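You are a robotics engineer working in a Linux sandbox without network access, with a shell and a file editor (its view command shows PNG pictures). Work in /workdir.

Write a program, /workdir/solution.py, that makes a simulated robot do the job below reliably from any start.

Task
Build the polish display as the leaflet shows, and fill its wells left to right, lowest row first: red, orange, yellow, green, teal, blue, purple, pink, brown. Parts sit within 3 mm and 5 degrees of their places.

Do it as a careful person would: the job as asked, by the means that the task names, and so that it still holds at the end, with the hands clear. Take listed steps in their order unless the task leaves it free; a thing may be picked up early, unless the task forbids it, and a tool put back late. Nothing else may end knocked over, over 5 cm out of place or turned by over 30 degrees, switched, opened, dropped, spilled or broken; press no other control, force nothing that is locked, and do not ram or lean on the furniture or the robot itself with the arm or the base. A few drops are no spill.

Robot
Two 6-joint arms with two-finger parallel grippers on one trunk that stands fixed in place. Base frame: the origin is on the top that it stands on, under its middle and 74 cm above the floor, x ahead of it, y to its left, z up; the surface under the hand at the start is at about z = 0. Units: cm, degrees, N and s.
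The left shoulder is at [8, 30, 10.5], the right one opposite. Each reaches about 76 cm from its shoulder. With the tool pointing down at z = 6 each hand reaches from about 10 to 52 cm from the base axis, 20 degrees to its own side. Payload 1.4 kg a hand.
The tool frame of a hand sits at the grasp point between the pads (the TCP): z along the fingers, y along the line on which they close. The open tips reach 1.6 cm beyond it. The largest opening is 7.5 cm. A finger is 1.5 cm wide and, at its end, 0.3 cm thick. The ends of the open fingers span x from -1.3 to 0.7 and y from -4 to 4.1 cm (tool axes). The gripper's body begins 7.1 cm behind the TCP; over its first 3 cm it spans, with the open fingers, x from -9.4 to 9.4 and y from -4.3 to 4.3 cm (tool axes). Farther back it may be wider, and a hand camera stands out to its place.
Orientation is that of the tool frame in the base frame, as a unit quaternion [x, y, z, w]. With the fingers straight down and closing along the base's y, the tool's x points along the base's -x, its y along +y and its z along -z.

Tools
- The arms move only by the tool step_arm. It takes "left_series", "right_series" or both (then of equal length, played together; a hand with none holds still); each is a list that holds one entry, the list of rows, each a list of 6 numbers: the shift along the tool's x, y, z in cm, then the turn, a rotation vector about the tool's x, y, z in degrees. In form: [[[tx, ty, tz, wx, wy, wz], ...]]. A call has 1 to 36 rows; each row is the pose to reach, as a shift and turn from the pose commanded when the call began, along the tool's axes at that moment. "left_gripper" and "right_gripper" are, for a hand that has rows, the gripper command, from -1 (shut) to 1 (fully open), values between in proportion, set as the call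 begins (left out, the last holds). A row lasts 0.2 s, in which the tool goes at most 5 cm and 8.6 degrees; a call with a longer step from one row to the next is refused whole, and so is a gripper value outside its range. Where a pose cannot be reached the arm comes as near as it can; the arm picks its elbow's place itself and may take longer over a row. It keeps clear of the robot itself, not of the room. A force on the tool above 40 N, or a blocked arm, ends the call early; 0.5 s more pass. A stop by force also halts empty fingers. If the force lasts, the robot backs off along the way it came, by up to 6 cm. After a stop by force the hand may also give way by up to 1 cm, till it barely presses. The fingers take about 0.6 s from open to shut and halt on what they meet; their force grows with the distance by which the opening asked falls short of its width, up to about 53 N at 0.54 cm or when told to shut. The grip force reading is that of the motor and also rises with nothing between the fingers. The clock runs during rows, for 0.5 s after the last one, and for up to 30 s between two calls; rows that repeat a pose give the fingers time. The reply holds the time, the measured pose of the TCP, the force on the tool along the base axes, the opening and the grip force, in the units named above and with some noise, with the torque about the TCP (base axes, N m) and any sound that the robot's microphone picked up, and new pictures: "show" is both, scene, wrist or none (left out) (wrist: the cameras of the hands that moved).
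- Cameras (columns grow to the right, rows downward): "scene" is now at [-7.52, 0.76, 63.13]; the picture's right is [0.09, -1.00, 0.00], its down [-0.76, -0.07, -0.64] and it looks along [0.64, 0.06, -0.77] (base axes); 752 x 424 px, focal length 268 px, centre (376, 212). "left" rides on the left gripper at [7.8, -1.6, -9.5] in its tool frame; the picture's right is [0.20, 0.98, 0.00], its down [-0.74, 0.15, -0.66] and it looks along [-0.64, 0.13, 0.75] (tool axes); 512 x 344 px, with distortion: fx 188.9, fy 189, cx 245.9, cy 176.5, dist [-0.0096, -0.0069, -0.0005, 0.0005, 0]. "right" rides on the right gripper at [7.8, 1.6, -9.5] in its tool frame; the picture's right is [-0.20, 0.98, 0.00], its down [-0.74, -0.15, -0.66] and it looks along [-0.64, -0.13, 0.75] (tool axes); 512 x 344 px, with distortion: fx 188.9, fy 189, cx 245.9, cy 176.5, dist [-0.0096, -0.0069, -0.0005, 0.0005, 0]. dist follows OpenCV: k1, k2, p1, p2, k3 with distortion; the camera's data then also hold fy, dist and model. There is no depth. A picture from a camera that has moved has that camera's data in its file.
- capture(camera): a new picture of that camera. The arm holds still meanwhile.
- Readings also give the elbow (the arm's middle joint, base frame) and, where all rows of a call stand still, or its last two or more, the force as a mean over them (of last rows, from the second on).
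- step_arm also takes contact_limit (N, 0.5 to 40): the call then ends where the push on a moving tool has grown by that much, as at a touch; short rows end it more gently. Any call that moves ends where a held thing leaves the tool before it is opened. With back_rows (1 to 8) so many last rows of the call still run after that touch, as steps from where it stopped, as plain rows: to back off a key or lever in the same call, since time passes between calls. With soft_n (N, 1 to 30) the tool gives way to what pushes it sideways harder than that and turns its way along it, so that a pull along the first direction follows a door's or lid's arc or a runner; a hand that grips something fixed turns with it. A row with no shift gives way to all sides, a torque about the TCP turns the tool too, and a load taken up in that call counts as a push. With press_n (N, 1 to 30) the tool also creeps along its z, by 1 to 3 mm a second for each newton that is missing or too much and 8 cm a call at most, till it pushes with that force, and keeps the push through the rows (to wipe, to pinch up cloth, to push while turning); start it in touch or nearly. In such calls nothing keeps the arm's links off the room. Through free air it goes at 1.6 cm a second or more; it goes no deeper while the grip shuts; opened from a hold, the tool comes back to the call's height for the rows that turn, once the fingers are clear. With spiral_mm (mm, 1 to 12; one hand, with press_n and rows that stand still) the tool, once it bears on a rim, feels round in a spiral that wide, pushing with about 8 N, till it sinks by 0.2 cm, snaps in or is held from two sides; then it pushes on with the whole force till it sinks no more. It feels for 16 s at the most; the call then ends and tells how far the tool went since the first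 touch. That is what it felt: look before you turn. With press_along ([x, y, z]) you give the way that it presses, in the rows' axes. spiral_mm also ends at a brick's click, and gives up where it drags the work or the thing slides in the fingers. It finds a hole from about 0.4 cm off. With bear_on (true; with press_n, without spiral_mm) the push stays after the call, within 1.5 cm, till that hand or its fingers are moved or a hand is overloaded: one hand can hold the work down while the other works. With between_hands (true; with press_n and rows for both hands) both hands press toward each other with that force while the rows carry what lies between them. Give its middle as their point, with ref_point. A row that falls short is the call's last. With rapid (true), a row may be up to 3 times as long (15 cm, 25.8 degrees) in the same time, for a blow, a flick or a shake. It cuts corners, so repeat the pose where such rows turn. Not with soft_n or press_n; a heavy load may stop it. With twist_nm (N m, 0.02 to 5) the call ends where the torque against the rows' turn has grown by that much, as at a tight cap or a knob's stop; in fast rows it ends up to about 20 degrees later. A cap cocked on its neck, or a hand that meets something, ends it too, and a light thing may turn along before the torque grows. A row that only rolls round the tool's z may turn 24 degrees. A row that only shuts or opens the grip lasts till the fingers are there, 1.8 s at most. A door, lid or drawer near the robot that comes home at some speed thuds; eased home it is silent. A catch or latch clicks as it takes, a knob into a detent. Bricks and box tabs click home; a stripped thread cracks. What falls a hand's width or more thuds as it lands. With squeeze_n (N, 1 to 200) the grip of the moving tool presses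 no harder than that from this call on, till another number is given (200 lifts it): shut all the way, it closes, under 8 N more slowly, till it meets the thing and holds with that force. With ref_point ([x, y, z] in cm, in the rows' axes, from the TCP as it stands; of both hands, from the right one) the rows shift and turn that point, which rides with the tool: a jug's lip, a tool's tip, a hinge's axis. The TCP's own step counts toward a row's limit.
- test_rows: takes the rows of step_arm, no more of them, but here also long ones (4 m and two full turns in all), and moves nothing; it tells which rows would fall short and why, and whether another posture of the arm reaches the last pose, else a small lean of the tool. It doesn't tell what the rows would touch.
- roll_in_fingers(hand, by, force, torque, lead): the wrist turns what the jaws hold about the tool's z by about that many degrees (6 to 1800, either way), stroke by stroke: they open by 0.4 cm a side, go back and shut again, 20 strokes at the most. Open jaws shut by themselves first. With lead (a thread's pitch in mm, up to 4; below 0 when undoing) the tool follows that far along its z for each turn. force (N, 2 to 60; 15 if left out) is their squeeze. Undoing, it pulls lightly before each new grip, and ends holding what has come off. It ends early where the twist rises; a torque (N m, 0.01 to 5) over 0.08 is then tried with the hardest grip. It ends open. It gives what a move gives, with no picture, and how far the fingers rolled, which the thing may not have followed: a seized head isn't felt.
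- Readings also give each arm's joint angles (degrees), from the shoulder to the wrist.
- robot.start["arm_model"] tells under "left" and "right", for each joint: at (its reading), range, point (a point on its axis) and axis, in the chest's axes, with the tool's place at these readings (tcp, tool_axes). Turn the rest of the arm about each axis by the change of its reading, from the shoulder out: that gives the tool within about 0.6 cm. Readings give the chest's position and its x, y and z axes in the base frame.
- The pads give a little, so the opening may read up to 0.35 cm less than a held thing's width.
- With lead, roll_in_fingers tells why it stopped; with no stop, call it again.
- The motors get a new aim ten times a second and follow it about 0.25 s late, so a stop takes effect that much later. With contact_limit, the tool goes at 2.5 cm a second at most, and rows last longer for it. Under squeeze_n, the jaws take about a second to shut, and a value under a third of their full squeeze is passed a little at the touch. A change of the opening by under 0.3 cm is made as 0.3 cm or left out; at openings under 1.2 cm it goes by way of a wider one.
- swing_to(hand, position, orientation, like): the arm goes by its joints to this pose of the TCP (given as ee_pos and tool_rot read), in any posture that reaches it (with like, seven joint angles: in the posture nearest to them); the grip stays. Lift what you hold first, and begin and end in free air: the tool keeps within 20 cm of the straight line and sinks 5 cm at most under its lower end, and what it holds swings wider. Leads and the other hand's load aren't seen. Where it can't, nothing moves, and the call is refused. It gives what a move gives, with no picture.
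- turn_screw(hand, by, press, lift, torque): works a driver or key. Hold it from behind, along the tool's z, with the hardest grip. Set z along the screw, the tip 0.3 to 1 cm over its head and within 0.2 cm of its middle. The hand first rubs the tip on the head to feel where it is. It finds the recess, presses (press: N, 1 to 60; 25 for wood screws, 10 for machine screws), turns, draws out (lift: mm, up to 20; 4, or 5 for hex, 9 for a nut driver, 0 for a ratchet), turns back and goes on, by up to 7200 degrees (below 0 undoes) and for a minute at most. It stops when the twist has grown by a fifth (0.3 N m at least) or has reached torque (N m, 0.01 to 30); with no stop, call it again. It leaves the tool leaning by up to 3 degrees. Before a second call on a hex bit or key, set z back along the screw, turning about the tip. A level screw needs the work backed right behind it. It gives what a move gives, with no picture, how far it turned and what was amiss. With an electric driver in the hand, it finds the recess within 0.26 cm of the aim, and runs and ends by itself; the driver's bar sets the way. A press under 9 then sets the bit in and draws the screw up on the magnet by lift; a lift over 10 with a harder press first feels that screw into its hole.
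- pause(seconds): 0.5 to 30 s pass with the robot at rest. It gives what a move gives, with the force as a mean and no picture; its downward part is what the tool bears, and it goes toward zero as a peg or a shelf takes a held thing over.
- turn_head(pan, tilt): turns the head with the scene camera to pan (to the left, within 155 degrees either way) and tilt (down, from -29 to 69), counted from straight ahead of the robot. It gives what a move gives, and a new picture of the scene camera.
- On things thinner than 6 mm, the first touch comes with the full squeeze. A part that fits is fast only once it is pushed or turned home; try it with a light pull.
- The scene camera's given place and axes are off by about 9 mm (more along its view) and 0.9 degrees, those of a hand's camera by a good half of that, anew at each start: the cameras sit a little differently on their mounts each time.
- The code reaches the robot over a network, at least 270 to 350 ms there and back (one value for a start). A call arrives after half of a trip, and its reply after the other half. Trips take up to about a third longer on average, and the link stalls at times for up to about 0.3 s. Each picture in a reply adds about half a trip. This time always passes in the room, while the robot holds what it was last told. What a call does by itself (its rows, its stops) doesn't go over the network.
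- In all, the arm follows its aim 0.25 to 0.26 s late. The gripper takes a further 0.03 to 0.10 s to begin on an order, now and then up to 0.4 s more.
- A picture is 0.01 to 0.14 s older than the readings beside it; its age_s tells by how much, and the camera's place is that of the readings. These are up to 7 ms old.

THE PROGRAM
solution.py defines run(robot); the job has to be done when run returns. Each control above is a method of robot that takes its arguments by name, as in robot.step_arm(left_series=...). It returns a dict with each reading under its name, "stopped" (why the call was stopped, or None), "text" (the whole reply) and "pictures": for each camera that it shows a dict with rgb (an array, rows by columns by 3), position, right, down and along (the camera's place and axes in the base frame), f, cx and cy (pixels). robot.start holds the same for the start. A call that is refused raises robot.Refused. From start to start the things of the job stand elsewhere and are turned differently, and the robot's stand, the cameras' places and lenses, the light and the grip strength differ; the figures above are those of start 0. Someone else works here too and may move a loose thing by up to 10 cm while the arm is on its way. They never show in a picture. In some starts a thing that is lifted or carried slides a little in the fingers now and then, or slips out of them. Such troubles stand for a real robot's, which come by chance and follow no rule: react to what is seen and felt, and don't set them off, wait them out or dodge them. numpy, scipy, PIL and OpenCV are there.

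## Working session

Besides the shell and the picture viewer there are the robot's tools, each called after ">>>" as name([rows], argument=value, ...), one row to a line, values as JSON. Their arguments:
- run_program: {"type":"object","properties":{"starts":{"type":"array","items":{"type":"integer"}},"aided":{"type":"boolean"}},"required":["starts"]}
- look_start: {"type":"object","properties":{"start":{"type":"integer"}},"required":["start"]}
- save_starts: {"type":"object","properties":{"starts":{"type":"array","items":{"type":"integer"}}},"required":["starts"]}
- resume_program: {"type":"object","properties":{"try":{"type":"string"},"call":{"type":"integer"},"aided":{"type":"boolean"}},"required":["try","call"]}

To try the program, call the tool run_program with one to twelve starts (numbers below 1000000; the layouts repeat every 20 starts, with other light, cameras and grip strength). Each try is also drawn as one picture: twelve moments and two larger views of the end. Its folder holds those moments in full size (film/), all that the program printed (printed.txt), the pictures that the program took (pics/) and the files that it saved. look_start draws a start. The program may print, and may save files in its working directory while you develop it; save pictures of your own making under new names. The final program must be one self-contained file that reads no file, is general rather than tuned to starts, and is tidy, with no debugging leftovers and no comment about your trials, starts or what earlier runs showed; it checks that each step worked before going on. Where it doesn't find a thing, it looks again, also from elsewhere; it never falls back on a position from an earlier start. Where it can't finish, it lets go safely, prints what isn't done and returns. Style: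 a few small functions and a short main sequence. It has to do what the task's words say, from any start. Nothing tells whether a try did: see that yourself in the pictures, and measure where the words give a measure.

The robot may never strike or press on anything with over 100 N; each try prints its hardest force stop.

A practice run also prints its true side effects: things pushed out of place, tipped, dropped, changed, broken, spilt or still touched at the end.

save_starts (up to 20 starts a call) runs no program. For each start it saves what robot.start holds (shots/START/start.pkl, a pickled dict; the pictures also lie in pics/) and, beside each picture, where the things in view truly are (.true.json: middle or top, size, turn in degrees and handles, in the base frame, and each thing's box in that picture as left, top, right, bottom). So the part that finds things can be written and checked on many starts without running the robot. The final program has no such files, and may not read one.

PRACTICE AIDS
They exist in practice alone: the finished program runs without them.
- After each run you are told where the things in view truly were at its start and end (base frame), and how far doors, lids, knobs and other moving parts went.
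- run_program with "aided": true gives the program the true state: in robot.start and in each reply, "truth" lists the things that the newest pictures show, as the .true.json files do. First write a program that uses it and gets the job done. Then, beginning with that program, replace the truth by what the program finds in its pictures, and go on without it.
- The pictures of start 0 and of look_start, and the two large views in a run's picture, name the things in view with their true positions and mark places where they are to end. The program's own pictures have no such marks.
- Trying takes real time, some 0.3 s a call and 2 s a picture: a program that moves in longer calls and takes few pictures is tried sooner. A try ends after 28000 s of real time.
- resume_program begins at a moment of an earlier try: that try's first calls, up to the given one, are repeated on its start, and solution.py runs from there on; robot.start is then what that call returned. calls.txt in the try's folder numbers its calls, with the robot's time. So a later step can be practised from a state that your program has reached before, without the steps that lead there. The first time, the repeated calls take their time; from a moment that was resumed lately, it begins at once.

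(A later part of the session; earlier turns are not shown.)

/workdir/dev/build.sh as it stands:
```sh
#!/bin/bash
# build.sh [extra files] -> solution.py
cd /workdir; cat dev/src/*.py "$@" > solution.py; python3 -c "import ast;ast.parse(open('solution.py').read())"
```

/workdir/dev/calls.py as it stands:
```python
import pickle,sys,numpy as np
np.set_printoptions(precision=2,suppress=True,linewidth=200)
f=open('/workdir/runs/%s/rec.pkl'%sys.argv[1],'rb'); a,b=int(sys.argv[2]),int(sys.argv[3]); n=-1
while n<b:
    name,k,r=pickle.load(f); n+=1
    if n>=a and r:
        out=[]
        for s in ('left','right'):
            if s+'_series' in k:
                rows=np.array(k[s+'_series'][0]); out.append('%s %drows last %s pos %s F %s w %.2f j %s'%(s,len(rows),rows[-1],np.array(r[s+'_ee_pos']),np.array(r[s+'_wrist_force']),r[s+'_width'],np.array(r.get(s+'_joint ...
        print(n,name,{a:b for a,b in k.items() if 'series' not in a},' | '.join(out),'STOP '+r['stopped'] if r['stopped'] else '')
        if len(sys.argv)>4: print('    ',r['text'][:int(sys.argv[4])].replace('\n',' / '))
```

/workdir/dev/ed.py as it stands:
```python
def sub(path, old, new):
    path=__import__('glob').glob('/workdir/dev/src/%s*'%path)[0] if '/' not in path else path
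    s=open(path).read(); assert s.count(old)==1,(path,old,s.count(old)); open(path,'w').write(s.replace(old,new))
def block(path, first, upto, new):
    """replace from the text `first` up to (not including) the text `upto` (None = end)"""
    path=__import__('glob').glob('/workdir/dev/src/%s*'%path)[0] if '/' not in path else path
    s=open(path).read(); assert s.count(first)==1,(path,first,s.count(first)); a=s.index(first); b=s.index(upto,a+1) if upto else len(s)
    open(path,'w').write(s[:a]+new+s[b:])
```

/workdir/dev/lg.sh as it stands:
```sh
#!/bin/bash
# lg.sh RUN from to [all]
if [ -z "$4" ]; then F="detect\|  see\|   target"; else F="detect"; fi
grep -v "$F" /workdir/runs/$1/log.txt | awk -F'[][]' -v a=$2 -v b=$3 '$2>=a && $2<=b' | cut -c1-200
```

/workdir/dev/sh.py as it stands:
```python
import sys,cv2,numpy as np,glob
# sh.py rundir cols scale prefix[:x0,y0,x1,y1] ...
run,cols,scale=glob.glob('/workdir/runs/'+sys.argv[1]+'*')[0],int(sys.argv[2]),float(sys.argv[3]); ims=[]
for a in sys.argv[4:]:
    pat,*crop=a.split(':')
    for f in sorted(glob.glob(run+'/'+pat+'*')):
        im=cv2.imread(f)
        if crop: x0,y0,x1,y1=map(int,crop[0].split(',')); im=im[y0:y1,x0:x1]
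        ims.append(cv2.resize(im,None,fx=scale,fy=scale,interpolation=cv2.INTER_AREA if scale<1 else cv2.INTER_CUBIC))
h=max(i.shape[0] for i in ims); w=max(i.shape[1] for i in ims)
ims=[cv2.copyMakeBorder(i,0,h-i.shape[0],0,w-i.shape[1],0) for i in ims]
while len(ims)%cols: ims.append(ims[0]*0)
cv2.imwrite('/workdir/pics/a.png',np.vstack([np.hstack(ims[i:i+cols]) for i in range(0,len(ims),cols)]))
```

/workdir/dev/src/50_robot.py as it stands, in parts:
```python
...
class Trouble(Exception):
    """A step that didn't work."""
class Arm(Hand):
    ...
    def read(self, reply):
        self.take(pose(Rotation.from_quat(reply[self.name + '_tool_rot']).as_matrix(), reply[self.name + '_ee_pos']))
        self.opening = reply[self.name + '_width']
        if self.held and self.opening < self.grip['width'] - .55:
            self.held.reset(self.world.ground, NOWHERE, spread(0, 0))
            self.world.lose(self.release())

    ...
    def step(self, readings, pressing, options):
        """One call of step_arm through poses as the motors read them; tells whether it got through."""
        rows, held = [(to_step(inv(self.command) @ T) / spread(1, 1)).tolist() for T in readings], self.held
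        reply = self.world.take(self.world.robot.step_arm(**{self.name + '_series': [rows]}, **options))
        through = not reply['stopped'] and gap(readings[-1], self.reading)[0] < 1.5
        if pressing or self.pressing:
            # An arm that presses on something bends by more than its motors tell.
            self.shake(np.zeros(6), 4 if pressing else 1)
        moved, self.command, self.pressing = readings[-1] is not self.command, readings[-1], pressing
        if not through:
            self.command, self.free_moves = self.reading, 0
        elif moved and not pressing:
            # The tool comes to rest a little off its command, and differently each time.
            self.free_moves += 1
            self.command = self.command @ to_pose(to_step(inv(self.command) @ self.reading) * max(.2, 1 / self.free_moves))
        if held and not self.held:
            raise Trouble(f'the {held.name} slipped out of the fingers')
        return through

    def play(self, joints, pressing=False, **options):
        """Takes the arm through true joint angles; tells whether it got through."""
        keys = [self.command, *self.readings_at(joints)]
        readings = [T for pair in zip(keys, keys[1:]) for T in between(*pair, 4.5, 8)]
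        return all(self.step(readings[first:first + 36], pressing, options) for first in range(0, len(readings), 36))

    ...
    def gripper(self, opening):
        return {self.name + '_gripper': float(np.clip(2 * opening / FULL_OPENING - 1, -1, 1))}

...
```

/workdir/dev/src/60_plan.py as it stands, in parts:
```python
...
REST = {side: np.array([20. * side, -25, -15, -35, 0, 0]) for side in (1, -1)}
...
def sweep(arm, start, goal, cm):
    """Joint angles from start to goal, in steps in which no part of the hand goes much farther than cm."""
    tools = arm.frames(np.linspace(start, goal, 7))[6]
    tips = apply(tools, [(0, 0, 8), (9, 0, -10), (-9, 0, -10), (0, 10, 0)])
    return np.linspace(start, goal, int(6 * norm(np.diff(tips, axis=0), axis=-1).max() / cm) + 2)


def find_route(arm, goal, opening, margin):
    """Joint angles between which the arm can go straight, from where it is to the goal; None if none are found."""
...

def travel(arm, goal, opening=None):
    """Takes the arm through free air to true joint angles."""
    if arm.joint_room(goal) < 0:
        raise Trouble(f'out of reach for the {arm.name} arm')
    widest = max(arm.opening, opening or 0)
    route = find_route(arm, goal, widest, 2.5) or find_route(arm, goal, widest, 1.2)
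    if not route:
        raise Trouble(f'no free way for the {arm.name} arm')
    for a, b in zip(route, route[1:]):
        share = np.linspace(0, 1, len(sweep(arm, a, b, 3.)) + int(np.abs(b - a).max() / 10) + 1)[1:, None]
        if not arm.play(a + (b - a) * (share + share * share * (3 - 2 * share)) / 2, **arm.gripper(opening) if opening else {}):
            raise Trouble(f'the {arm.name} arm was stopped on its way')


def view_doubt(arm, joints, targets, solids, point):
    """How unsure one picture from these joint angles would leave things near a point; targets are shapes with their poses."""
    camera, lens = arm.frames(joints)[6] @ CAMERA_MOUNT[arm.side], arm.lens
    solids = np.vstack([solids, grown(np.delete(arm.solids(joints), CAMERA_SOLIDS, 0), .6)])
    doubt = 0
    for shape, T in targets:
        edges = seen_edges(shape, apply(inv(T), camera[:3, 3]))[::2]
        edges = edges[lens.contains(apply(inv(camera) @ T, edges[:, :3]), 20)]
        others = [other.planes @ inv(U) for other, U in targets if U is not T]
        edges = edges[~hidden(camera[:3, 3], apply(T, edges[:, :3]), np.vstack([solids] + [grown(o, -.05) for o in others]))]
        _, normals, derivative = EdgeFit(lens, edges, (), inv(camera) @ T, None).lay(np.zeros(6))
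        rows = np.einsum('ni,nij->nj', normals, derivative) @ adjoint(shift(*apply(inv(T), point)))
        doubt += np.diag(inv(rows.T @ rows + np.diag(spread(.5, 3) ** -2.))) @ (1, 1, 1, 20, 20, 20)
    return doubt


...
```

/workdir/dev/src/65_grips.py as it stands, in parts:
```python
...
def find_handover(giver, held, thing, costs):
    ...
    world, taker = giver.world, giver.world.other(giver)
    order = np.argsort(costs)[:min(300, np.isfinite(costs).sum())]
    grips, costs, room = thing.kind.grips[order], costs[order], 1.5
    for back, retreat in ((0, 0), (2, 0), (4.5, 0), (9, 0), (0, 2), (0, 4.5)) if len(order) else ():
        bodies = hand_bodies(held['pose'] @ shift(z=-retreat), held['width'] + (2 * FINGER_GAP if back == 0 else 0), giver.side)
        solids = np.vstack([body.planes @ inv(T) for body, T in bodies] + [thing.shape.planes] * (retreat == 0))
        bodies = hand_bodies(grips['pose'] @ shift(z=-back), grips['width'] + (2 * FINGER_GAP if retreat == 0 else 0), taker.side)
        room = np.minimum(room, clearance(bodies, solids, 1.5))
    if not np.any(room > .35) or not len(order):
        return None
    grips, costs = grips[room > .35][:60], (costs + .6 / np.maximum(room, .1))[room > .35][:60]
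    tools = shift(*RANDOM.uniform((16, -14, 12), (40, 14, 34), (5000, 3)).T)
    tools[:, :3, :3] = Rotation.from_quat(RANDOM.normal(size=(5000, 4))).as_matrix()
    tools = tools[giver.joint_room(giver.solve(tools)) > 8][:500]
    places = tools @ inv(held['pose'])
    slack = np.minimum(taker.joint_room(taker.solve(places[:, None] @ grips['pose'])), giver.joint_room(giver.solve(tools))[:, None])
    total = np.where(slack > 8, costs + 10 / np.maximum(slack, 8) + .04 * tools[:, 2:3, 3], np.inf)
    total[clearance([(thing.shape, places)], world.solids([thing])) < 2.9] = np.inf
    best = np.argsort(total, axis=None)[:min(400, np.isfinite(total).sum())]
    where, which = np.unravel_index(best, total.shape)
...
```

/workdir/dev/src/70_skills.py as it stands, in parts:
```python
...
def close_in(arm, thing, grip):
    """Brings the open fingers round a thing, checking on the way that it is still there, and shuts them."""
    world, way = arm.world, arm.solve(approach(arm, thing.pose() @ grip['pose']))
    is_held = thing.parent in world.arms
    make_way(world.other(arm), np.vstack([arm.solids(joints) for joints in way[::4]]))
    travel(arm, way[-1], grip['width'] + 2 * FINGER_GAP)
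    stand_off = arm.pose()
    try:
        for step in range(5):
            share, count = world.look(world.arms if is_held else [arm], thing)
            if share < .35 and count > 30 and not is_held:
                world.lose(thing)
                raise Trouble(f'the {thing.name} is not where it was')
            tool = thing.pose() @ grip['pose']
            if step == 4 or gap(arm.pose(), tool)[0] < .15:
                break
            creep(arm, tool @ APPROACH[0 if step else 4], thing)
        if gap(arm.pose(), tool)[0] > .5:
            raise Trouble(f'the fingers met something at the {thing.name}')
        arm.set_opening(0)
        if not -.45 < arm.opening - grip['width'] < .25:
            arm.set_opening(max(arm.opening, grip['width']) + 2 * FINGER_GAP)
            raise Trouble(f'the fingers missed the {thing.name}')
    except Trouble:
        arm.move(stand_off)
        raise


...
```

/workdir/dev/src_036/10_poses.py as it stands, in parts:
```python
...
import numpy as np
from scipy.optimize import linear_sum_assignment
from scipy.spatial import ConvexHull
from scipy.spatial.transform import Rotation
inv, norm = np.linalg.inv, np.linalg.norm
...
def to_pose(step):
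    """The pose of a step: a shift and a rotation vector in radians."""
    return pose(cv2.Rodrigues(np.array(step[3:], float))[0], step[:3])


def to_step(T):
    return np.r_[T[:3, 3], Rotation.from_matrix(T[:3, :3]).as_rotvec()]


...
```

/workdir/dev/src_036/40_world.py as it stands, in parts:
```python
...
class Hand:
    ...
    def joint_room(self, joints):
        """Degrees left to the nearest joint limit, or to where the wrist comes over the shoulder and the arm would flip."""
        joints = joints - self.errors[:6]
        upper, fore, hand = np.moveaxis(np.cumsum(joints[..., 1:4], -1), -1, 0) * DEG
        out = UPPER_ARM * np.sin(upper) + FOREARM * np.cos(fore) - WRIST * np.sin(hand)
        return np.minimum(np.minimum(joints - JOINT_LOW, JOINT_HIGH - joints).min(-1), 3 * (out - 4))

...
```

```bash
cd /workdir && python3 - <<'E'
exec(open('dev/ed.py').read())
sub('10',"from scipy.optimize import linear_sum_assignment\n","")
sub('70',"            if share < .35 and count > 30 and not is_held:","            if share < (.35 if step < 2 else .2) and count > 30 and not is_held:")
sub('50',"""            self.command = self.command @ to_pose(to_step(inv(self.command) @ self.reading) * max(.2, 1 / self.free_moves))
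""","""            miss = to_step(inv(self.command) @ self.reading)
            self.command = self.command @ to_pose(miss * max(.2, 1 / self.free_moves, 1 - .2 / max(norm(miss[:3]), .2)))
""")
block('60',"def travel(","def view_doubt(",'''def try_route(arm, goal, opening=None):
    """Takes the arm through free air to true joint angles; tells whether it got there."""
    widest = max(arm.opening, opening or 0)
    route = find_route(arm, goal, widest, 2.5) or find_route(arm, goal, widest, 1.2) or []
    for a, b in zip(route, route[1:]):
        share = np.linspace(0, 1, len(sweep(arm, a, b, 3.)) + int(np.abs(b - a).max() / 10) + 1)[1:, None]
        if not arm.play(a + (b - a) * (share + share * share * (3 - 2 * share)) / 2, **arm.gripper(opening) if opening else {}):
            return False
    return bool(route)


def travel(arm, goal, opening=None):
    """Takes the arm to true joint angles, if need be after sending the other arm to its rest."""
    other = arm.world.other(arm)
    if arm.joint_room(goal) < 0:
        raise Trouble(f'out of reach for the {arm.name} arm')
    if not (try_route(arm, goal, opening) or (other.held or try_route(other, REST[other.side])) and try_route(arm, goal, opening)):
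        raise Trouble(f'no free way for the {arm.name} arm')


''')
sub('65',"""    if not np.any(room > .35) or not len(order):
        return None
    grips, costs = grips[room > .35][:60], (costs + .6 / np.maximum(room, .1))[room > .35][:60]
""","""    fits = room > (.2 if giver.held else .35)
    if not np.any(fits) or not len(order):
        return None
    grips, costs = grips[fits][:60], (costs + .6 / np.maximum(room, .1))[fits][:60]
""")
E
grep -n linear_sum dev/src/*; dev/build.sh dev/x_dbg.py
```

```text
(no output)
```

>>> run_program(starts=[26,30,31,32], aided=true)

```text
start 26: the program ran to its end; ended at 183 s after 41 calls; force stops 0; side effects: riser cheek1 is still touched; picture: runs/041_start26/film.png
truly, at the start (base frame, cm): marble display foot middle [31.2, 10.0, 0.9], turned -89.0 degrees; stepped side panel middle [27.3, 48.6, 11.0], turned -84.0 degrees; stepped side panel middle [27.9, 43.2, 11.0], turned -84.0 degrees; white display shelf middle [29.4, 28.1, 1.6], turned 6.0 degrees; square red gel bottle middle [30.5, -24.2, 4.0], turned -89.0 degrees; square orange gel bottle middle [25.4, -30.5, 4.0], turned -89.0 degrees; square yellow gel bottle middle [48.4, -17.7, 1.3], turned 39.0 degrees; white display shelf middle [29.0, -9.2, 1.6], turned -169.0 degrees; square green gel bottle middle [46.7, -33.5, 3.2], turned 37.0 degrees; square teal gel bottle middle [17.9, -16.8, 4.0], turned 8.0 degrees; square blue gel bottle middle [38.8, -30.1, 4.0], turned 58.0 degrees; white display shelf middle [30.4, -17.2, 1.6], turned 1.0 degrees; square purple gel bottle middle [30.6, -30.4, 4.0], turned -89.0 degrees; square pink gel bottle middle [25.3, -24.3, 4.0], turned -89.0 degrees; gold front rail middle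 [38.9, 34.5, 1.7], turned 0.0 degrees; pink header sign middle [28.4, 38.3, 2.6], turned 6.0 degrees
truly, at the end (base frame, cm): marble display foot middle [31.2, 10.0, 0.9], turned -89.0 degrees; stepped side panel middle [27.3, 48.6, 11.0], turned -84.0 degrees; stepped side panel middle [31.5, 18.0, 15.5], turned -89.0 degrees; white display shelf middle [29.4, 28.1, 1.6], turned 6.0 degrees; square red gel bottle middle [30.5, -24.2, 4.0], turned -89.0 degrees; square orange gel bottle middle [25.4, -30.5, 4.0], turned -89.0 degrees; square yellow gel bottle middle [48.4, -17.7, 1.3], turned 39.0 degrees; white display shelf middle [29.0, -9.2, 1.6], turned -169.0 degrees; square green gel bottle middle [46.7, -33.5, 3.2], turned 37.0 degrees; square teal gel bottle middle [17.9, -16.8, 4.0], turned 8.0 degrees; square blue gel bottle middle [38.8, -30.1, 4.0], turned 58.0 degrees; white display shelf middle [30.4, -17.2, 1.6], turned 1.0 degrees; square purple gel bottle middle [30.6, -30.4, 4.0], turned -89.0 degrees; square pink gel bottle middle [25.3, -24.3, 4.0], turned -89.0 degrees; square brown gel bottle middle [13.4, -33.6, 3.2], turned -124.0 degrees; gold front rail middle [38.9, 34.5, 1.7], turned 0.0 degrees
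[34] Trying again: no free way for the right arm.
[35] Trying again: no free way for the right arm.
[36] Trying again: no free way for the right arm.
[37] Trying again: no free way for the right arm.
[38] Trying again: no free way for the right arm.
[39] Trying again: no free way for the right arm.
[40] Trying again: no free way for the right arm.
[41] Giving up: no free way for the right arm.
[41] The hands are not parked: no free way for the right arm.
[41] Not in place: side panel, side panel, shelf, shelf, shelf, rail, red bottle, orange bottle, yellow bottle, green bottle, teal bottle, blue bottle, purple bottle, pink bottle, brown bottle, header.
[41] seated 0 misses 8 clock 182.7 real 181 MB 317

start 30: the program ran to its end; ended at 1665 s after 555 calls; force stops 0; side effects: riser sign is still touched; picture: runs/041_start30/film.png
truly, at the start (base frame, cm): marble display foot middle [37.9, 22.7, 0.9], turned -80.0 degrees; stepped side panel middle [36.7, 63.3, 11.0], turned -91.0 degrees; stepped side panel middle [36.7, 57.9, 11.0], turned -91.0 degrees; white display shelf middle [36.5, 42.7, 1.6], turned -1.0 degrees; square red gel bottle middle [41.5, -9.9, 4.0], turned -134.0 degrees; square orange gel bottle middle [32.1, -15.4, 4.0], turned -90.0 degrees; square yellow gel bottle middle [49.9, -22.8, 1.3], turned 12.0 degrees; white display shelf middle [37.3, 5.0, 1.6], turned 0.0 degrees; square green gel bottle middle [55.4, -11.2, 1.2], turned -45.0 degrees; square teal gel bottle middle [16.6, 0.2, 3.2], turned -148.0 degrees; square blue gel bottle middle [39.0, -17.6, 4.0], turned -106.0 degrees; white display shelf middle [37.3, -2.2, 1.6], turned 0.0 degrees; square purple gel bottle middle [44.3, -18.1, 4.0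], turned 140.0 degrees; square pink gel bottle middle [32.1, -9.2, 4.0], turned -90.0 degrees; square brown gel bottle middle [7.1, -7.2, 3.2], turned 58.0 degrees; gold front rail middle [29.6, 47.8, 1.7], turned -5.0 degrees
truly, at the end (base frame, cm): marble display foot middle [37.9, 22.7, 0.9], turned -80.0 degrees; stepped side panel middle [39.4, 14.0, 10.6], turned -80.0 degrees; stepped side panel middle [36.5, 31.3, 10.6], turned -80.0 degrees; white display shelf middle [43.0, 23.5, 11.8], turned -80.0 degrees; square red gel bottle middle [32.3, 27.0, 7.8], turned -80.0 degrees; square orange gel bottle middle [33.2, 21.8, 7.8], turned 9.0 degrees; square yellow gel bottle middle [34.0, 16.7, 7.8], turned 100.0 degrees; white display shelf middle [38.1, 22.7, 8.3], turned -80.0 degrees; square green gel bottle middle [37.2, 27.8, 11.3], turned -80.0 degrees; square teal gel bottle middle [38.1, 22.7, 11.3], turned -80.0 degrees; square blue gel bottle middle [38.9, 17.5, 11.3], turned -80.0 degrees; white display shelf middle [33.1, 21.8, 4.8], turned -80.0 degrees; square purple gel bottle middle [42.2, 28.6, 14.8], turned 10.0 degrees; square pink gel bottle middle [43.0, 23.5, 14.8], turned 10.0 degrees; square brown gel bottle middle [43.9, 18.4, 14.8], turned -170.0 degrees; gold front rail middle [29.6, 21.2, 3.5], turned -80.0 degrees
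[442] Trying again: the header slipped out of the fingers.
[487] Trying again: the header did not go in.
[498] Trying again: the header did not go in.
[509] Trying again: the header did not go in.
[520] Trying again: the header did not go in.
[533] Trying again: the header did not go in.
[544] Trying again: the header did not go in.
[555] Giving up: the header did not go in.
[555] The hands are not parked: no room to put the header down.
[555] Not in place: header.
[555] seated 15 misses 8 clock 1664.8 real 995 MB 382

start 31: the program ran to its end; ended at 1345 s after 453 calls; force stops 0; side effects: none; picture: runs/041_start31/film.png
truly, at the start (base frame, cm): marble display foot middle [36.6, 14.2, 0.9], turned -88.0 degrees; stepped side panel middle [37.3, 54.0, 11.0], turned -90.0 degrees; stepped side panel middle [37.3, 48.6, 11.0], turned -90.0 degrees; white display shelf middle [29.1, 32.6, 1.6], turned -13.0 degrees; square red gel bottle middle [35.9, -18.2, 4.0], turned -93.0 degrees; square orange gel bottle middle [30.3, -24.1, 4.0], turned -93.0 degrees; square yellow gel bottle middle [47.4, -29.3, 3.2], turned 90.0 degrees; white display shelf middle [36.8, -4.1, 1.6], turned -3.0 degrees; square green gel bottle middle [55.6, -13.9, 1.3], turned 93.0 degrees; square teal gel bottle middle [29.6, -31.1, 3.2], turned 27.0 degrees; square blue gel bottle middle [46.2, -22.6, 4.0], turned -164.0 degrees; white display shelf middle [36.3, -11.2, 1.6], turned -3.0 degrees; square purple gel bottle middle [35.5, -24.4, 4.0], turned -93.0 degrees; square pink gel bottle middle [30.2, -16.7, 4.0], turned -160.0 degrees; square brown gel bottle middle [18.2, -13.9, 3.2], turned -163.0 degrees; gold front rail middle [37.3, 39.0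, 1.7], turned 0.0 degrees
truly, at the end (base frame, cm): marble display foot middle [36.6, 14.2, 0.9], turned -88.0 degrees; stepped side panel middle [37.0, 5.4, 10.6], turned -88.0 degrees; stepped side panel middle [36.4, 23.0, 10.6], turned -88.0 degrees; white display shelf middle [41.8, 14.4, 11.8], turned -88.0 degrees; square red gel bottle middle [31.6, 19.2, 7.8], turned 2.0 degrees; square orange gel bottle middle [31.8, 14.0, 7.8], turned 2.0 degrees; square yellow gel bottle middle [32.0, 8.9, 7.8], turned -178.0 degrees; white display shelf middle [36.8, 14.2, 8.3], turned -88.0 degrees; square green gel bottle middle [36.6, 19.4, 11.3], turned -178.0 degrees; square teal gel bottle middle [36.8, 14.2, 11.3], turned -177.0 degrees; square blue gel bottle middle [36.9, 9.0, 11.3], turned -177.0 degrees; white display shelf middle [31.8, 14.0, 4.8], turned 92.0 degrees; square purple gel bottle middle [41.6, 19.5, 14.8], turned 2.0 degrees; square pink gel bottle middle [41.8, 14.3, 14.8], turned -88.0 degrees; square brown gel bottle middle [42.0, 9.1, 14.8], turned -88.0 degrees; gold front rail middle [28.2, 13.9, 3.5], turned -88.0 degrees
[118] Trying again: the shelf slipped out of the fingers.
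[453] The display is built and filled.
[453] seated 16 misses 1 clock 1344.4 real 750 MB 383

start 32: the program ran to its end; ended at 1463 s after 529 calls; force stops 0; side effects: none; picture: runs/041_start32/film.png
truly, at the start (base frame, cm): marble display foot middle [31.1, 8.1, 0.9], turned -89.0 degrees; stepped side panel middle [30.5, 48.8, 11.0], turned -99.0 degrees; stepped side panel middle [29.7, 43.4, 11.0], turned -99.0 degrees; white display shelf middle [27.3, 28.4, 1.6], turned -9.0 degrees; square red gel bottle middle [32.3, -24.2, 4.0], turned -90.0 degrees; square orange gel bottle middle [27.8, -38.3, 1.2], turned -154.0 degrees; square yellow gel bottle middle [50.2, -17.7, 1.3], turned 64.0 degrees; white display shelf middle [32.3, -10.0, 1.6], turned 0.0 degrees; square green gel bottle middle [44.6, -27.2, 4.0], turned -12.0 degrees; square teal gel bottle middle [16.1, -13.6, 3.2], turned -44.0 degrees; square blue gel bottle middle [39.2, -23.2, 4.0], turned -33.0 degrees; white display shelf middle [32.3, -17.2, 1.6], turned 0.0 degrees; square purple gel bottle middle [46.9, -38.3, 1.2], turned -112.0 degrees; square pink gel bottle middle [27.1, -24.2, 4.0], turned -90.0 degrees; square brown gel bottle middle [14.8, -22.8, 1.2], turned 156.0 degrees; gold front rail middle [28.2, 34.0, 1.7], turned -9.0 degrees
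truly, at the end (base frame, cm): marble display foot middle [31.1, 8.1, 0.9], turned -89.0 degrees; stepped side panel middle [31.4, -0.7, 10.6], turned -89.0 degrees; stepped side panel middle [30.9, 16.9, 10.6], turned -89.0 degrees; white display shelf middle [36.3, 8.2, 11.8], turned -89.0 degrees; square red gel bottle middle [26.2, 13.2, 7.8], turned 2.0 degrees; square orange gel bottle middle [26.3, 8.0, 7.8], turned -88.0 degrees; square yellow gel bottle middle [26.4, 2.8, 7.8], turned 91.0 degrees; white display shelf middle [31.3, 8.1, 8.3], turned 91.0 degrees; square green gel bottle middle [31.2, 13.3, 11.3], turned 91.0 degrees; square teal gel bottle middle [31.2, 8.1, 11.3], turned 1.0 degrees; square blue gel bottle middle [31.4, 2.9, 11.3], turned 91.0 degrees; white display shelf middle [26.3, 8.0, 4.8], turned 91.0 degrees; square purple gel bottle middle [36.2, 13.4, 14.8], turned -88.0 degrees; square pink gel bottle middle [36.3, 8.2, 14.8], turned 1.0 degrees; square brown gel bottle middle [36.4, 3.0, 14.8], turned 92.0 degrees; gold front rail middle [22.7, 7.9, 3.5], turned -89.0 degrees
[529] The display is built and filled.
[529] seated 16 misses 0 clock 1462.8 real 844 MB 368
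```

```bash
cd /workdir; dev/lg.sh 041_start26 15 36 all; python3 dev/calls.py 041_start26 31 36 3000 | grep -o "^[0-9]* step_arm.*\|hand out of reach[^/]*" | cut -c1-260; echo; dev/lg.sh 041_start30 430 555; dev/lg.sh 041_start31 105 135
```

```text
[16]   see right shel 0.93 red 0.70 oran 0.70 yell 1.00 gree 0.81 blue 0.64 purp 0.73 pink 0.52 pink 0.65 pink 0.67 pink 0.68 pink 0.64
[18]   see right shel 0.99 red 0.80 oran 0.73 yell 0.95 gree 0.79 blue 0.53 blue 0.54 blue 0.61 blue 0.51 blue 0.51 purp 0.71 pink 0.59
[21]   see right foot 0.61 side 1.00 shel 0.97 shel 0.90 rail 0.92 oran 0.83 yell 0.82 gree 0.87 blue 0.58 purp 0.84 head 0.93
[21]   -> plan_pick left 0.8/45@(3.6,0.0,6.3) 0s
[21] close_in left side panel 0.8/45@(3.6,0.0,6.3)
[23]   see left foot 0.89 side 0.77 head 0.92 side 0.91
[23]    target side panel [  0.87 178.  ] T[27.9, 43.2, 11.0] y-84 t0 d[-0.45  0.15 -0.05] t0
[25]   see left side 0.64 head 0.84 side 0.91
[25]    target side panel [  0.86 134.  ] T[27.9, 43.2, 11.0] y-84 t0 d[-0.51  0.13 -0.01] t0
[27]   see left side 0.56 head 0.81 side 0.78
[27]    target side panel [  0.72 101.  ] T[27.9, 43.2, 11.0] y-84 t0 d[-0.51  0.13 -0.06] t0
[29]   see left side 0.57 head 0.84 side 0.78
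[29]    target side panel [  0.72 100.  ] T[27.9, 43.2, 11.0] y-84 t0 d[-0.51  0.13 -0.08] t0
[30]   -> close_in w 0.73 err [ 0.06  0.05 -0.03  0.01  0.4  -0.14] T[27.9, 43.2, 11.0] y-84 t0 d[-0.51  0.13 -0.08] t0 6s
[31] insert left side panel
[34]   !! insert no free way for the right arm
[34] Trying again: no free way for the right arm.
[34] insert left side panel
[35]   !! insert no free way for the right arm
[35] Trying again: no free way for the right arm.
[35] insert left side panel
[36]   !! insert no free way for the right arm
[36] Trying again: no free way for the right arm.
[36] insert left side panel
31 step_arm {} left 4rows last [-2.93  0.17 -2.68  0.01  0.3  -0.08] pos [31.07 44.45 12.05] F [ 0.6  0.3 -3.5] w 0.73 j [-40. -26.   0. 135.  28.  67. -25.] 
32 step_arm {} left 8rows last [ -0.29   0.39  -8.25  -3.01  12.05 -11.25] pos [25.24 44.14 17.83] F [-0.5 -3.7 -4.7] w 0.73 j [-46. -26.   0. 116.  59.  71. -23.] 
33 step_arm {} left 20rows last [  2.14 -27.57   3.42   7.68  -6.2   14.42] pos [33.23 17.8  15.38] F [ 2.1 -1.1  0.2] w 0.73 j [ 32. -20.   0. 121.  41. 111.  25.] 
34 step_arm {} left 3rows last [ 1.17  0.09  3.31 -4.55 -1.06  1.68] pos [34.63 17.88 12.18] F [-0.5  0.2  0.6] w 0.73 j [ 34. -15.   0. 125.  34. 117.  25.] 
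35 step_arm {} left 2rows last [-0.02 -0.03 -0.01  0.02 -0.1   0.02] pos [34.74 17.81 12.2 ] F [-1.3  2.6 -4.1] w 0.73 j [ 34. -15.   0. 125.  34. 117.  25.] 
36 step_arm {} left 2rows last [ 0.   -0.01 -0.02  0.02 -0.07  0.02] pos [34.7  17.78 12.21] F [-0.2 -0.4 -1.1] w 0.73 j [ 34. -15.   0. 125.  34. 117.  25.] 

[430]   -> misfit [ 0.02 -0.03  0.11] [ 0.03 -0.01 -0.03  0.04  0.1   0.  ] T[43.9, 18.4, 14.8] y-170 t0 d[-0.18 -0.01 -0.08] t0 0s
[430]   -> confirm OK 1s
[430]   -> plan_pick left 1.6/15@(-0.0,0.3,3.1) 0s
[430] close_in left header 1.6/15@(-0.0,0.3,3.1)
[438]   -> close_in w 1.55 err [-0.09 -0.08  0.09  0.2  -0.1  -0.27] - 7s
[439] hand_over left [-51. -16.  23. -55. -32. -27.]
[442] STOP stopped in row 14 (left hand): the held thing left the tool; the commanded pose is now the
[442]   !! hand_over the header slipped out of the fingers
[442] Trying again: the header slipped out of the fingers.
[442] search
[449]   -> plan_pick left 3.6/90@(1.3,7.5,1.8) 0s
[449] close_in left header 3.6/90@(1.3,7.5,1.8)
[458]   -> close_in w 3.55 err [ 0.06 -0.02  0.04  0.02 -0.02  0.18] - 8s
[459] hand_over left [-40.  37. -39. -21. -37.  92.]
[460] close_in right header 1.6/90@(-0.0,8.8,1.8)
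[471]   -> close_in w 1.58 err [-0.05 -0.07 -0.05 -0.08  0.02  0.21] - 13s
[473] insert right header
[486]   -> misfit [0.31 1.99 4.37] [   0.17   -0.05    1.61    6.22    2.85 -179.64] - 0s
[487]   !! insert the header did not go in
[487] Trying again: the header did not go in.
[487] insert right header
[497]   -> misfit [0.57 1.88 4.19] [  0.41  -0.07   1.57  -6.21  -2.1  179.68] - 0s
[498]   !! insert the header did not go in
[498] Trying again: the header did not go in.
[498] insert right header
[508]   -> misfit [0.78 1.98 4.41] [  0.65  -0.02   1.64  -6.45  -2.32 179.33] - 0s
[509]   !! insert the header did not go in
[509] Trying again: the header did not go in.
[509] insert right header
[519]   -> misfit [0.78 1.94 4.4 ] [  0.55  -0.12   1.6   -6.4   -2.27 179.16] - 0s
[520]   !! insert the header did not go in
[520] Trying again: the header did not go in.
[520] insert right header
[532]   -> misfit [0.61 2.   4.29] [   0.36   -0.22    1.61    6.13    2.8  -179.81] - 0s
[533]   !! insert the header did not go in
[533] Trying again: the header did not go in.
[533] insert right header
[543]   -> misfit [0.65 2.06 4.06] [  0.58   0.05   1.67  -5.68  -2.87 179.71] - 0s
[544]   !! insert the header did not go in
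[544] Trying again: the header did not go in.
[544] insert right header
[554]   -> misfit [0.57 2.03 4.65] [   0.31   -0.19    1.65    6.78    2.7  -179.8 ] - 0s
[555]   !! insert the header did not go in
[555] Giving up: the header did not go in.
[555] put_down right
[555]   !! put_down no room to put the header down
[555] The hands are not parked: no room to put the header down.
[555] Not in place: header.
[555] seated 15 misses 8 clock 1664.8 real 995 MB 382
[106]   -> misfit [0.08 0.17 1.77] [ 0.06 -0.11  0.   -0.64 -1.65  0.04] T[36.8, 14.1, 8.4] y-88 t1 d[-0.15 -0.67 -0.11] t1 0s
[109]   -> misfit [0.02 0.02 0.11] [ 0.01  0.01  0.02 -0.05 -0.07  0.07] T[36.8, 14.2, 8.3] y-88 t0 d[-0.19 -0.67  0.  ] t0 0s
[109]   -> confirm OK 1s
[109]   -> plan_pick left 4.2/15@(0.0,-0.3,2.1) 0s
[109] close_in left shelf 4.2/15@(0.0,-0.3,2.1)
[117]   -> close_in w 4.14 err [-0.02 -0.01 -0.04 -0.22 -0.16 -0.1 ] T[29.1, 32.5, 1.6] y-13 t0 d[ 0.12 -0.45 -0.01] t0 7s
[118] STOP stopped in row 4 (left hand): the held thing left the tool; the commanded pose is now the 
[118] Trying again: the shelf slipped out of the fingers.
[118] search
[121]   -> plan_pick left 4.2/15@(-0.0,0.3,2.1) 0s
[121] close_in left shelf 4.2/15@(-0.0,0.3,2.1)
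[130]   -> close_in w 4.14 err [-0.08 -0.13  0.02  0.08 -0.03  0.2 ] T[29.0, 32.6, 1.6] y-13 t0 d[ 0.19 -0.39 -0.01] t0 8s
[131] insert left shelf
```

```bash
cd /workdir && cat dev/rp.py dev/dump.py dev/state.py
```

```text
# offline replay of the estimator: exec this, then  for w,n,target,res in replay('026_start4'): ...
exec(open('/workdir/dev/lib.py').read()); exec(open('/workdir/dev/state.py').read())
class Dummy:
    def __init__(s,start): s.start=start
_fit=World.fit
def _dfit(self,picture,frame,edges,tones,least=SEEN):
    share=_fit(self,picture,frame,edges,tones,least)
    if len(edges)>=15: picture.__dict__.setdefault('marks',[]).append((getattr(frame,'name','?'),share,frame,edges))
    return share
World.fit=_dfit
def overlay(p,name='',k=2,flip=True):
    im=cv2.resize((255*(np.clip(p.rgb[...,::-1],0,255)/255.)**.75).astype(np.uint8),None,fx=k,fy=k,interpolation=cv2.INTER_CUBIC)
    for _,share,frame,edges in {m[2]:m for m in getattr(p,'marks',[])}.values():
        b=p.project(apply(inv(p.camera.pose())@frame.pose(),edges[:,:3]))
        for q in b: cv2.circle(im,tuple(int(round(v*16)) for v in np.clip((q+.5)*k-.5,-9e3,9e3)),10,(0,0,255) if share>SEEN else (255,0,255),-1,cv2.LINE_AA,4)
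    if flip: im=cv2.rotate(im,cv2.ROTATE_180)
    cv2.putText(im,name,(5,22),0,.7,(0,200,0),2); return im
def shares(w): return ' | '.join(getattr(k,'name','scene')[0]+': '+' '.join('%s %.2f'%(m[0][:4],m[1]) for m in getattr(p,'marks',[])) for k,p in w.pictures.items())
def load_run(run):
    d=glob.glob('/workdir/runs/'+run+'*')[0]
    f=open(d+'/rec.pkl','rb'); L=pickle.load(f)
    if isinstance(L,tuple):
        L=[L]
        try:
            while True: L.append(pickle.load(f))
        except Exception: pass
    return L,pickle.load(open(d+'/events.pkl','rb'))
def replay(run,first=0,last=9999,before=None):
    """yields after each observe; w.truth is the newest truth"""
    L,EV=load_run(run); w=World(Dummy(L[0][2])); w.steps=list_steps(w); w.L=L; w.truth=[]
    at=max([i for i,e in enumerate(EV) if e[0]=='snap' and e[1]<=first] or [0])
    for e in EV[at:]:
        if e[1]>last: break
        if e[0]=='snap': set_state(w,e[2]); continue
        name,n,o,a,k,seats=e; o,a,k=dec(w,o),dec(w,a),dec(w,k)
        for t,s in zip(w.things,seats): t.seat=s
        if name=='take':
            w.take(L[n][2]); w.truth=L[n][2].get('truth') or w.truth; continue
        if name=='release' and not o.held: continue
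        if name=='observe' and before: before(w,n,a)
        r=getattr(o,name)(*a,**k)
        if name=='observe': yield w,n,a[0] if a else None,r
    w.done=True; yield w,-1,None,None
def true_of(w,thing,truth=None):
    key={'side panel':'panel'}.get(thing.name,thing.name.split()[0]+(' gel' if thing.kind is BOTTLES else ''))
    return min((t for t in truth or w.truth if key in t['name']),key=lambda t:norm(thing.middle()-t['centre']),default=None)
def error(w,thing):
    """error of the centre (foot axes) and the yaw, relative to the foot"""
    t=true_of(w,thing); f=true_of(w,w.foot) or true_of(w,w.foot,w.L[0][2]['truth'])
    if t is None or norm(thing.middle()-t['centre'])>4: return None
    F=shift(*f['centre'])@turn(Z,f['yaw']+90)@shift(z=-.9); E=inv(w.foot.pose())@thing.pose()
    d=apply(E,thing.shape.middle)-apply(inv(F),t['centre'])
    yaw=np.degrees(np.arctan2(-E[0,1],E[1,1]))-(t['yaw']-f['yaw'])
    return np.r_[d,(yaw+45)%90-45,np.degrees(np.arccos(np.clip(E[2,2],-1,1)))-t['tilt']]
# dump.py RUN CALL -> /workdir/state.pkl
exec(open('/workdir/dev/rp.py').read())
for w,n,t,r in replay(sys.argv[1],0,int(sys.argv[2])): pass
pickle.dump(get_state(w),open('/workdir/state_%s_%s.pkl'%(sys.argv[1],sys.argv[2]),'wb')); print([(t.name,t.seat is not None) for t in w.things if t.kind.loose and t.seat is None],[a.held and a.held.name for a in w.arms])
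# ---- dev only: restoring a World from a snapshot (needs src)
import pickle
KINDS=dict(LEAFLETS=LEAFLETS,FEET=FEET,PANELS=PANELS,SHELVES=SHELVES,RAILS=RAILS,HEADERS=HEADERS,BOTTLES=BOTTLES)
def objs(w): return [w,w.ground,w.neck,w.head,w.filter,w.robot]+[x for a in w.arms for x in (a,a.stand,a.mount,a.camera)]+w.things
def enc_(w,x):
    for i,o in enumerate(objs(w)):
        if o is x: return ('@obj',i)
    for n,k in KINDS.items():
        if x is k: return ('@kind',n)
        if x is k.shape: return ('@shape',n)
    if isinstance(x,Picture): return None
    if isinstance(x,dict): return {a:enc_(w,b) for a,b in x.items() if a not in ('pictures','blocks','lens')}
    if isinstance(x,(list,tuple)): return type(x)(enc_(w,b) for b in x)
    return x.copy() if isinstance(x,(np.ndarray,np.void)) else x
def dec(w,x):
    if isinstance(x,tuple) and len(x)==2 and isinstance(x[0],str) and x[0][:1]=='@':
        return objs(w)[x[1]] if x[0]=='@obj' else KINDS[x[1]] if x[0]=='@kind' else KINDS[x[1]].shape
    if isinstance(x,dict): return {a:dec(w,b) for a,b in x.items() if a!='lens'}
    if isinstance(x,(list,tuple)): return type(x)(dec(w,b) for b in x)
    return x.copy() if isinstance(x,np.ndarray) else x
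def get_state(w): return [enc_(w,vars(o)) if o is not w.robot else None for o in objs(w)]
def set_state(w,S):
    D=[dec(w,s) for s in S]
    for o,d in zip(objs(w),D):
        if d is not None: vars(o).update(d)
```

```bash
cd /workdir && python3 dev/calls.py 041_start30 473 498 3000 | grep -o "^[0-9]* step_arm.*\|hand out of reach[^/]*" | cut -c1-260; python3 dev/sh.py 041_start30 2 0.7 d486_left d486_right d449_right d458_left d457_left 2>&1 | tail -1; ls runs/041_start30/d44* runs/041_start30/d45*
```

```text
473 step_arm {} left 9rows last [-0.05 -0.13 -8.85 -0.19 -0.44 -0.02] pos [37.04 -7.28 23.54] F [-3.4  1.9 -2.5] w 5.05 j [34. 34.  0. 52. 73. 50. 83.] 
474 step_arm {} left 32rows last [ -11.63   20.8   -45.5   -15.89 -102.86   43.26] pos [36.53 41.   40.86] F [ 1.8 -1.   3.6] w 5.05 j [-20. -25.   0.  89.  40.  89.  -1.] 
475 step_arm {} right 28rows last [  5.36  26.58  17.05 -83.09  -7.7  -74.54] pos [46.57 14.1  25.66] F [-3.4 -3.  -0.5] w 1.58 j [ 32.  43.   0.  77. -60.  25.  17.] 
476 step_arm {} left 22rows last [ 13.43 -14.81  -7.95  -0.03  14.02 -65.1 ] pos [31.16 23.74 29.4 ] F [0.8 0.4 2.5] w 5.05 j [ 28. -46.   0. 120.  46. 125.  85.] 
477 step_arm {'show': 'wrist'} left 2rows last [0. 0. 0. 0. 0. 0.] pos [31.16 23.73 29.39] F [0.5 1.4 1.8] w 5.05 j [ 28. -46.   0. 120.  46. 125.  85.] | right 2rows last [0. 0. 0. 0. 0. 0.] pos [46.57 14.11 25.67] F [-2.2 -0.5 -0.3] w 1.58 j [ 32.  43.   0. 
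478 step_arm {} right 2rows last [ 1.45  0.29 -0.22  0.06 -0.36 -0.25] pos [46.5  14.14 24.22] F [ 0.3  0.5 -0.1] w 1.58 j [ 32.  44.   0.  79. -64.  25.  18.] 
479 step_arm {'show': 'wrist'} left 2rows last [0. 0. 0. 0. 0. 0.] pos [31.16 23.73 29.38] F [0.5 0.1 0.6] w 5.05 j [ 28. -46.   0. 120.  46. 125.  85.] | right 2rows last [0. 0. 0. 0. 0. 0.] pos [46.49 14.15 24.21] F [-0.4  0.   0.5] w 1.58 j [ 32.  44.   0. 
480 step_arm {} right 1rows last [-0.    0.01  0.04  0.05 -0.09 -0.06] pos [46.49 14.2  24.1 ] F [-3.6 -1.9 -1.7] w 1.58 j [ 32.  44.   0.  79. -64.  25.  18.] 
481 step_arm {'show': 'wrist'} left 2rows last [0. 0. 0. 0. 0. 0.] pos [31.16 23.73 29.37] F [1.6 0.8 0.9] w 5.05 j [ 28. -46.   0. 120.  46. 125.  85.] | right 2rows last [0. 0. 0. 0. 0. 0.] pos [46.49 14.2  24.11] F [-2.7 -1.5 -0.9] w 1.58 j [ 32.  44.   0. 
482 step_arm {} right 1rows last [-0.06 -0.01  0.03  0.09 -0.09 -0.13] pos [46.44 14.27 24.23] F [-7.3 -4.4 -0.6] w 1.58 j [ 32.  45.   0.  78. -64.  25.  18.] 
483 step_arm {'show': 'wrist'} left 2rows last [0. 0. 0. 0. 0. 0.] pos [31.15 23.73 29.37] F [1.4 0.7 0.3] w 5.05 j [ 28. -46.   0. 120.  46. 125.  85.] | right 2rows last [0. 0. 0. 0. 0. 0.] pos [46.48 14.24 24.26] F [-2.8 -2.7 -0.8] w 1.58 j [ 32.  45.   0. 
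484 step_arm {'contact_limit': 25} right 36rows last [ 2.4  -0.15 -1.42 -2.24  7.23  9.1 ] pos [47.52 13.69 22.93] F [2.5 3.2 3.4] w 1.58 j [ 31.  45.   0.  74. -48.  22.  14.] 
485 step_arm {'contact_limit': 25} right 22rows last [ 0.4  -0.17  1.37  1.54  4.94  2.95] pos [47.26 15.12 22.99] F [-1.3 -0.8  3. ] w 1.58 j [ 33.  43.   0.  69. -29.  23.   3.] 
486 step_arm {'show': 'wrist'} left 2rows last [0. 0. 0. 0. 0. 0.] pos [31.15 23.73 29.36] F [ 1.1  0.3 -0.1] w 5.05 j [ 28. -46.   0. 120.  46. 125.  85.] | right 2rows last [0. 0. 0. 0. 0. 0.] pos [47.26 15.12 22.99] F [-1.8 -0.1  3.9] w 1.58 j [ 33.  43.   
487 step_arm {} right 4rows last [-3.5  -0.13  0.13 -0.01 -0.   -0.01] pos [47.34 15.03 25.01] F [-4.6 -3.5 -1.8] w 1.58 j [ 33.  43.   0.  63. -18.  23.   3.] 
488 step_arm {} right 7rows last [ -0.75   0.96  -0.48   0.84 -11.67 -11.66] pos [46.47 14.41 25.48] F [ 4.   2.2 -2. ] w 1.58 j [ 33.  43.   0.  77. -59.  26.  16.] 
489 step_arm {} left 22rows last [ -0.17   1.09  -2.41  13.66  26.01 124.51] pos [28.64 23.8  29.5 ] F [-1.7  0.6 -2.7] w 5.05 j [ 35. -28.   0.  96.  70. 112. -28.] 
490 step_arm {'show': 'wrist'} left 2rows last [0. 0. 0. 0. 0. 0.] pos [28.64 23.8  29.51] F [-0.6  0.7 -2.2] w 5.05 j [ 35. -28.   0.  96.  70. 112. -28.] | right 2rows last [0. 0. 0. 0. 0. 0.] pos [46.47 14.4  25.49] F [ 1.5  1.2 -1. ] w 1.58 j [ 33.  43.   
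491 step_arm {} right 2rows last [ 1.18  0.13 -0.53  0.32 -0.83 -0.71] pos [46.57 14.17 24.43] F [-1.5  0.   0.1] w 1.58 j [ 32.  44.   0.  78. -65.  26.  18.] 
492 step_arm {'show': 'wrist'} left 2rows last [0. 0. 0. 0. 0. 0.] pos [28.64 23.8  29.52] F [-0.6  1.3 -1.3] w 5.05 j [ 35. -28.   0.  96.  70. 112. -28.] | right 2rows last [0. 0. 0. 0. 0. 0.] pos [46.56 14.17 24.45] F [-0.1  0.4  0.2] w 1.58 j [ 32.  44.   
493 step_arm {} right 1rows last [ 0.07 -0.03 -0.06  0.15 -0.05  0.09] pos [46.6  14.18 24.36] F [-2.1 -0.9 -1.4] w 1.58 j [ 32.  45.   0.  78. -65.  26.  18.] 
494 step_arm {'show': 'wrist'} left 2rows last [0. 0. 0. 0. 0. 0.] pos [28.64 23.8  29.52] F [ 0.4  1.  -0.8] w 5.05 j [ 35. -28.   0.  96.  70. 112. -28.] | right 2rows last [0. 0. 0. 0. 0. 0.] pos [46.6  14.18 24.36] F [-1.7 -0.9 -0.5] w 1.58 j [ 32.  45.   
495 step_arm {'contact_limit': 25} right 36rows last [ 2.45 -0.13 -1.37 -2.27  7.31  9.27] pos [47.68 13.6  22.94] F [-0.1  0.3  2.6] w 1.56 j [ 31.  45.   0.  74. -49.  22.  13.] 
496 step_arm {'contact_limit': 25} right 22rows last [ 0.39 -0.16  1.36  1.55  4.95  2.94] pos [47.47 14.92 22.93] F [-5.  -3.2  3.6] w 1.56 j [ 33.  43.   0.  69. -29.  23.   3.] 
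497 step_arm {'show': 'wrist'} left 2rows last [0. 0. 0. 0. 0. 0.] pos [28.64 23.79 29.53] F [ 0.6  0.9 -0.5] w 5.05 j [ 35. -28.   0.  96.  70. 112. -28.] | right 2rows last [0. 0. 0. 0. 0. 0.] pos [47.48 14.92 22.94] F [-3.9 -3.1  4.2] w 1.56 j [ 33.  43.   
498 step_arm {} right 4rows last [-5.   -0.13  0.06  0.22 -1.62 -3.17] pos [47.48 14.88 26.35] F [ 2.2  1.1 -3.4] w 1.56 j [ 33.  42.   0.  63. -21.  24.   3.] 
runs/041_start30/d449_right.jpg
runs/041_start30/d453_left.jpg
runs/041_start30/d455_left.jpg
runs/041_start30/d457_left.jpg
```

```bash
cd /workdir && python3 dev/sh.py 041_start30 2 0.7 d486_left d486_right d449_right d453_left
```

```text
(no output)
```

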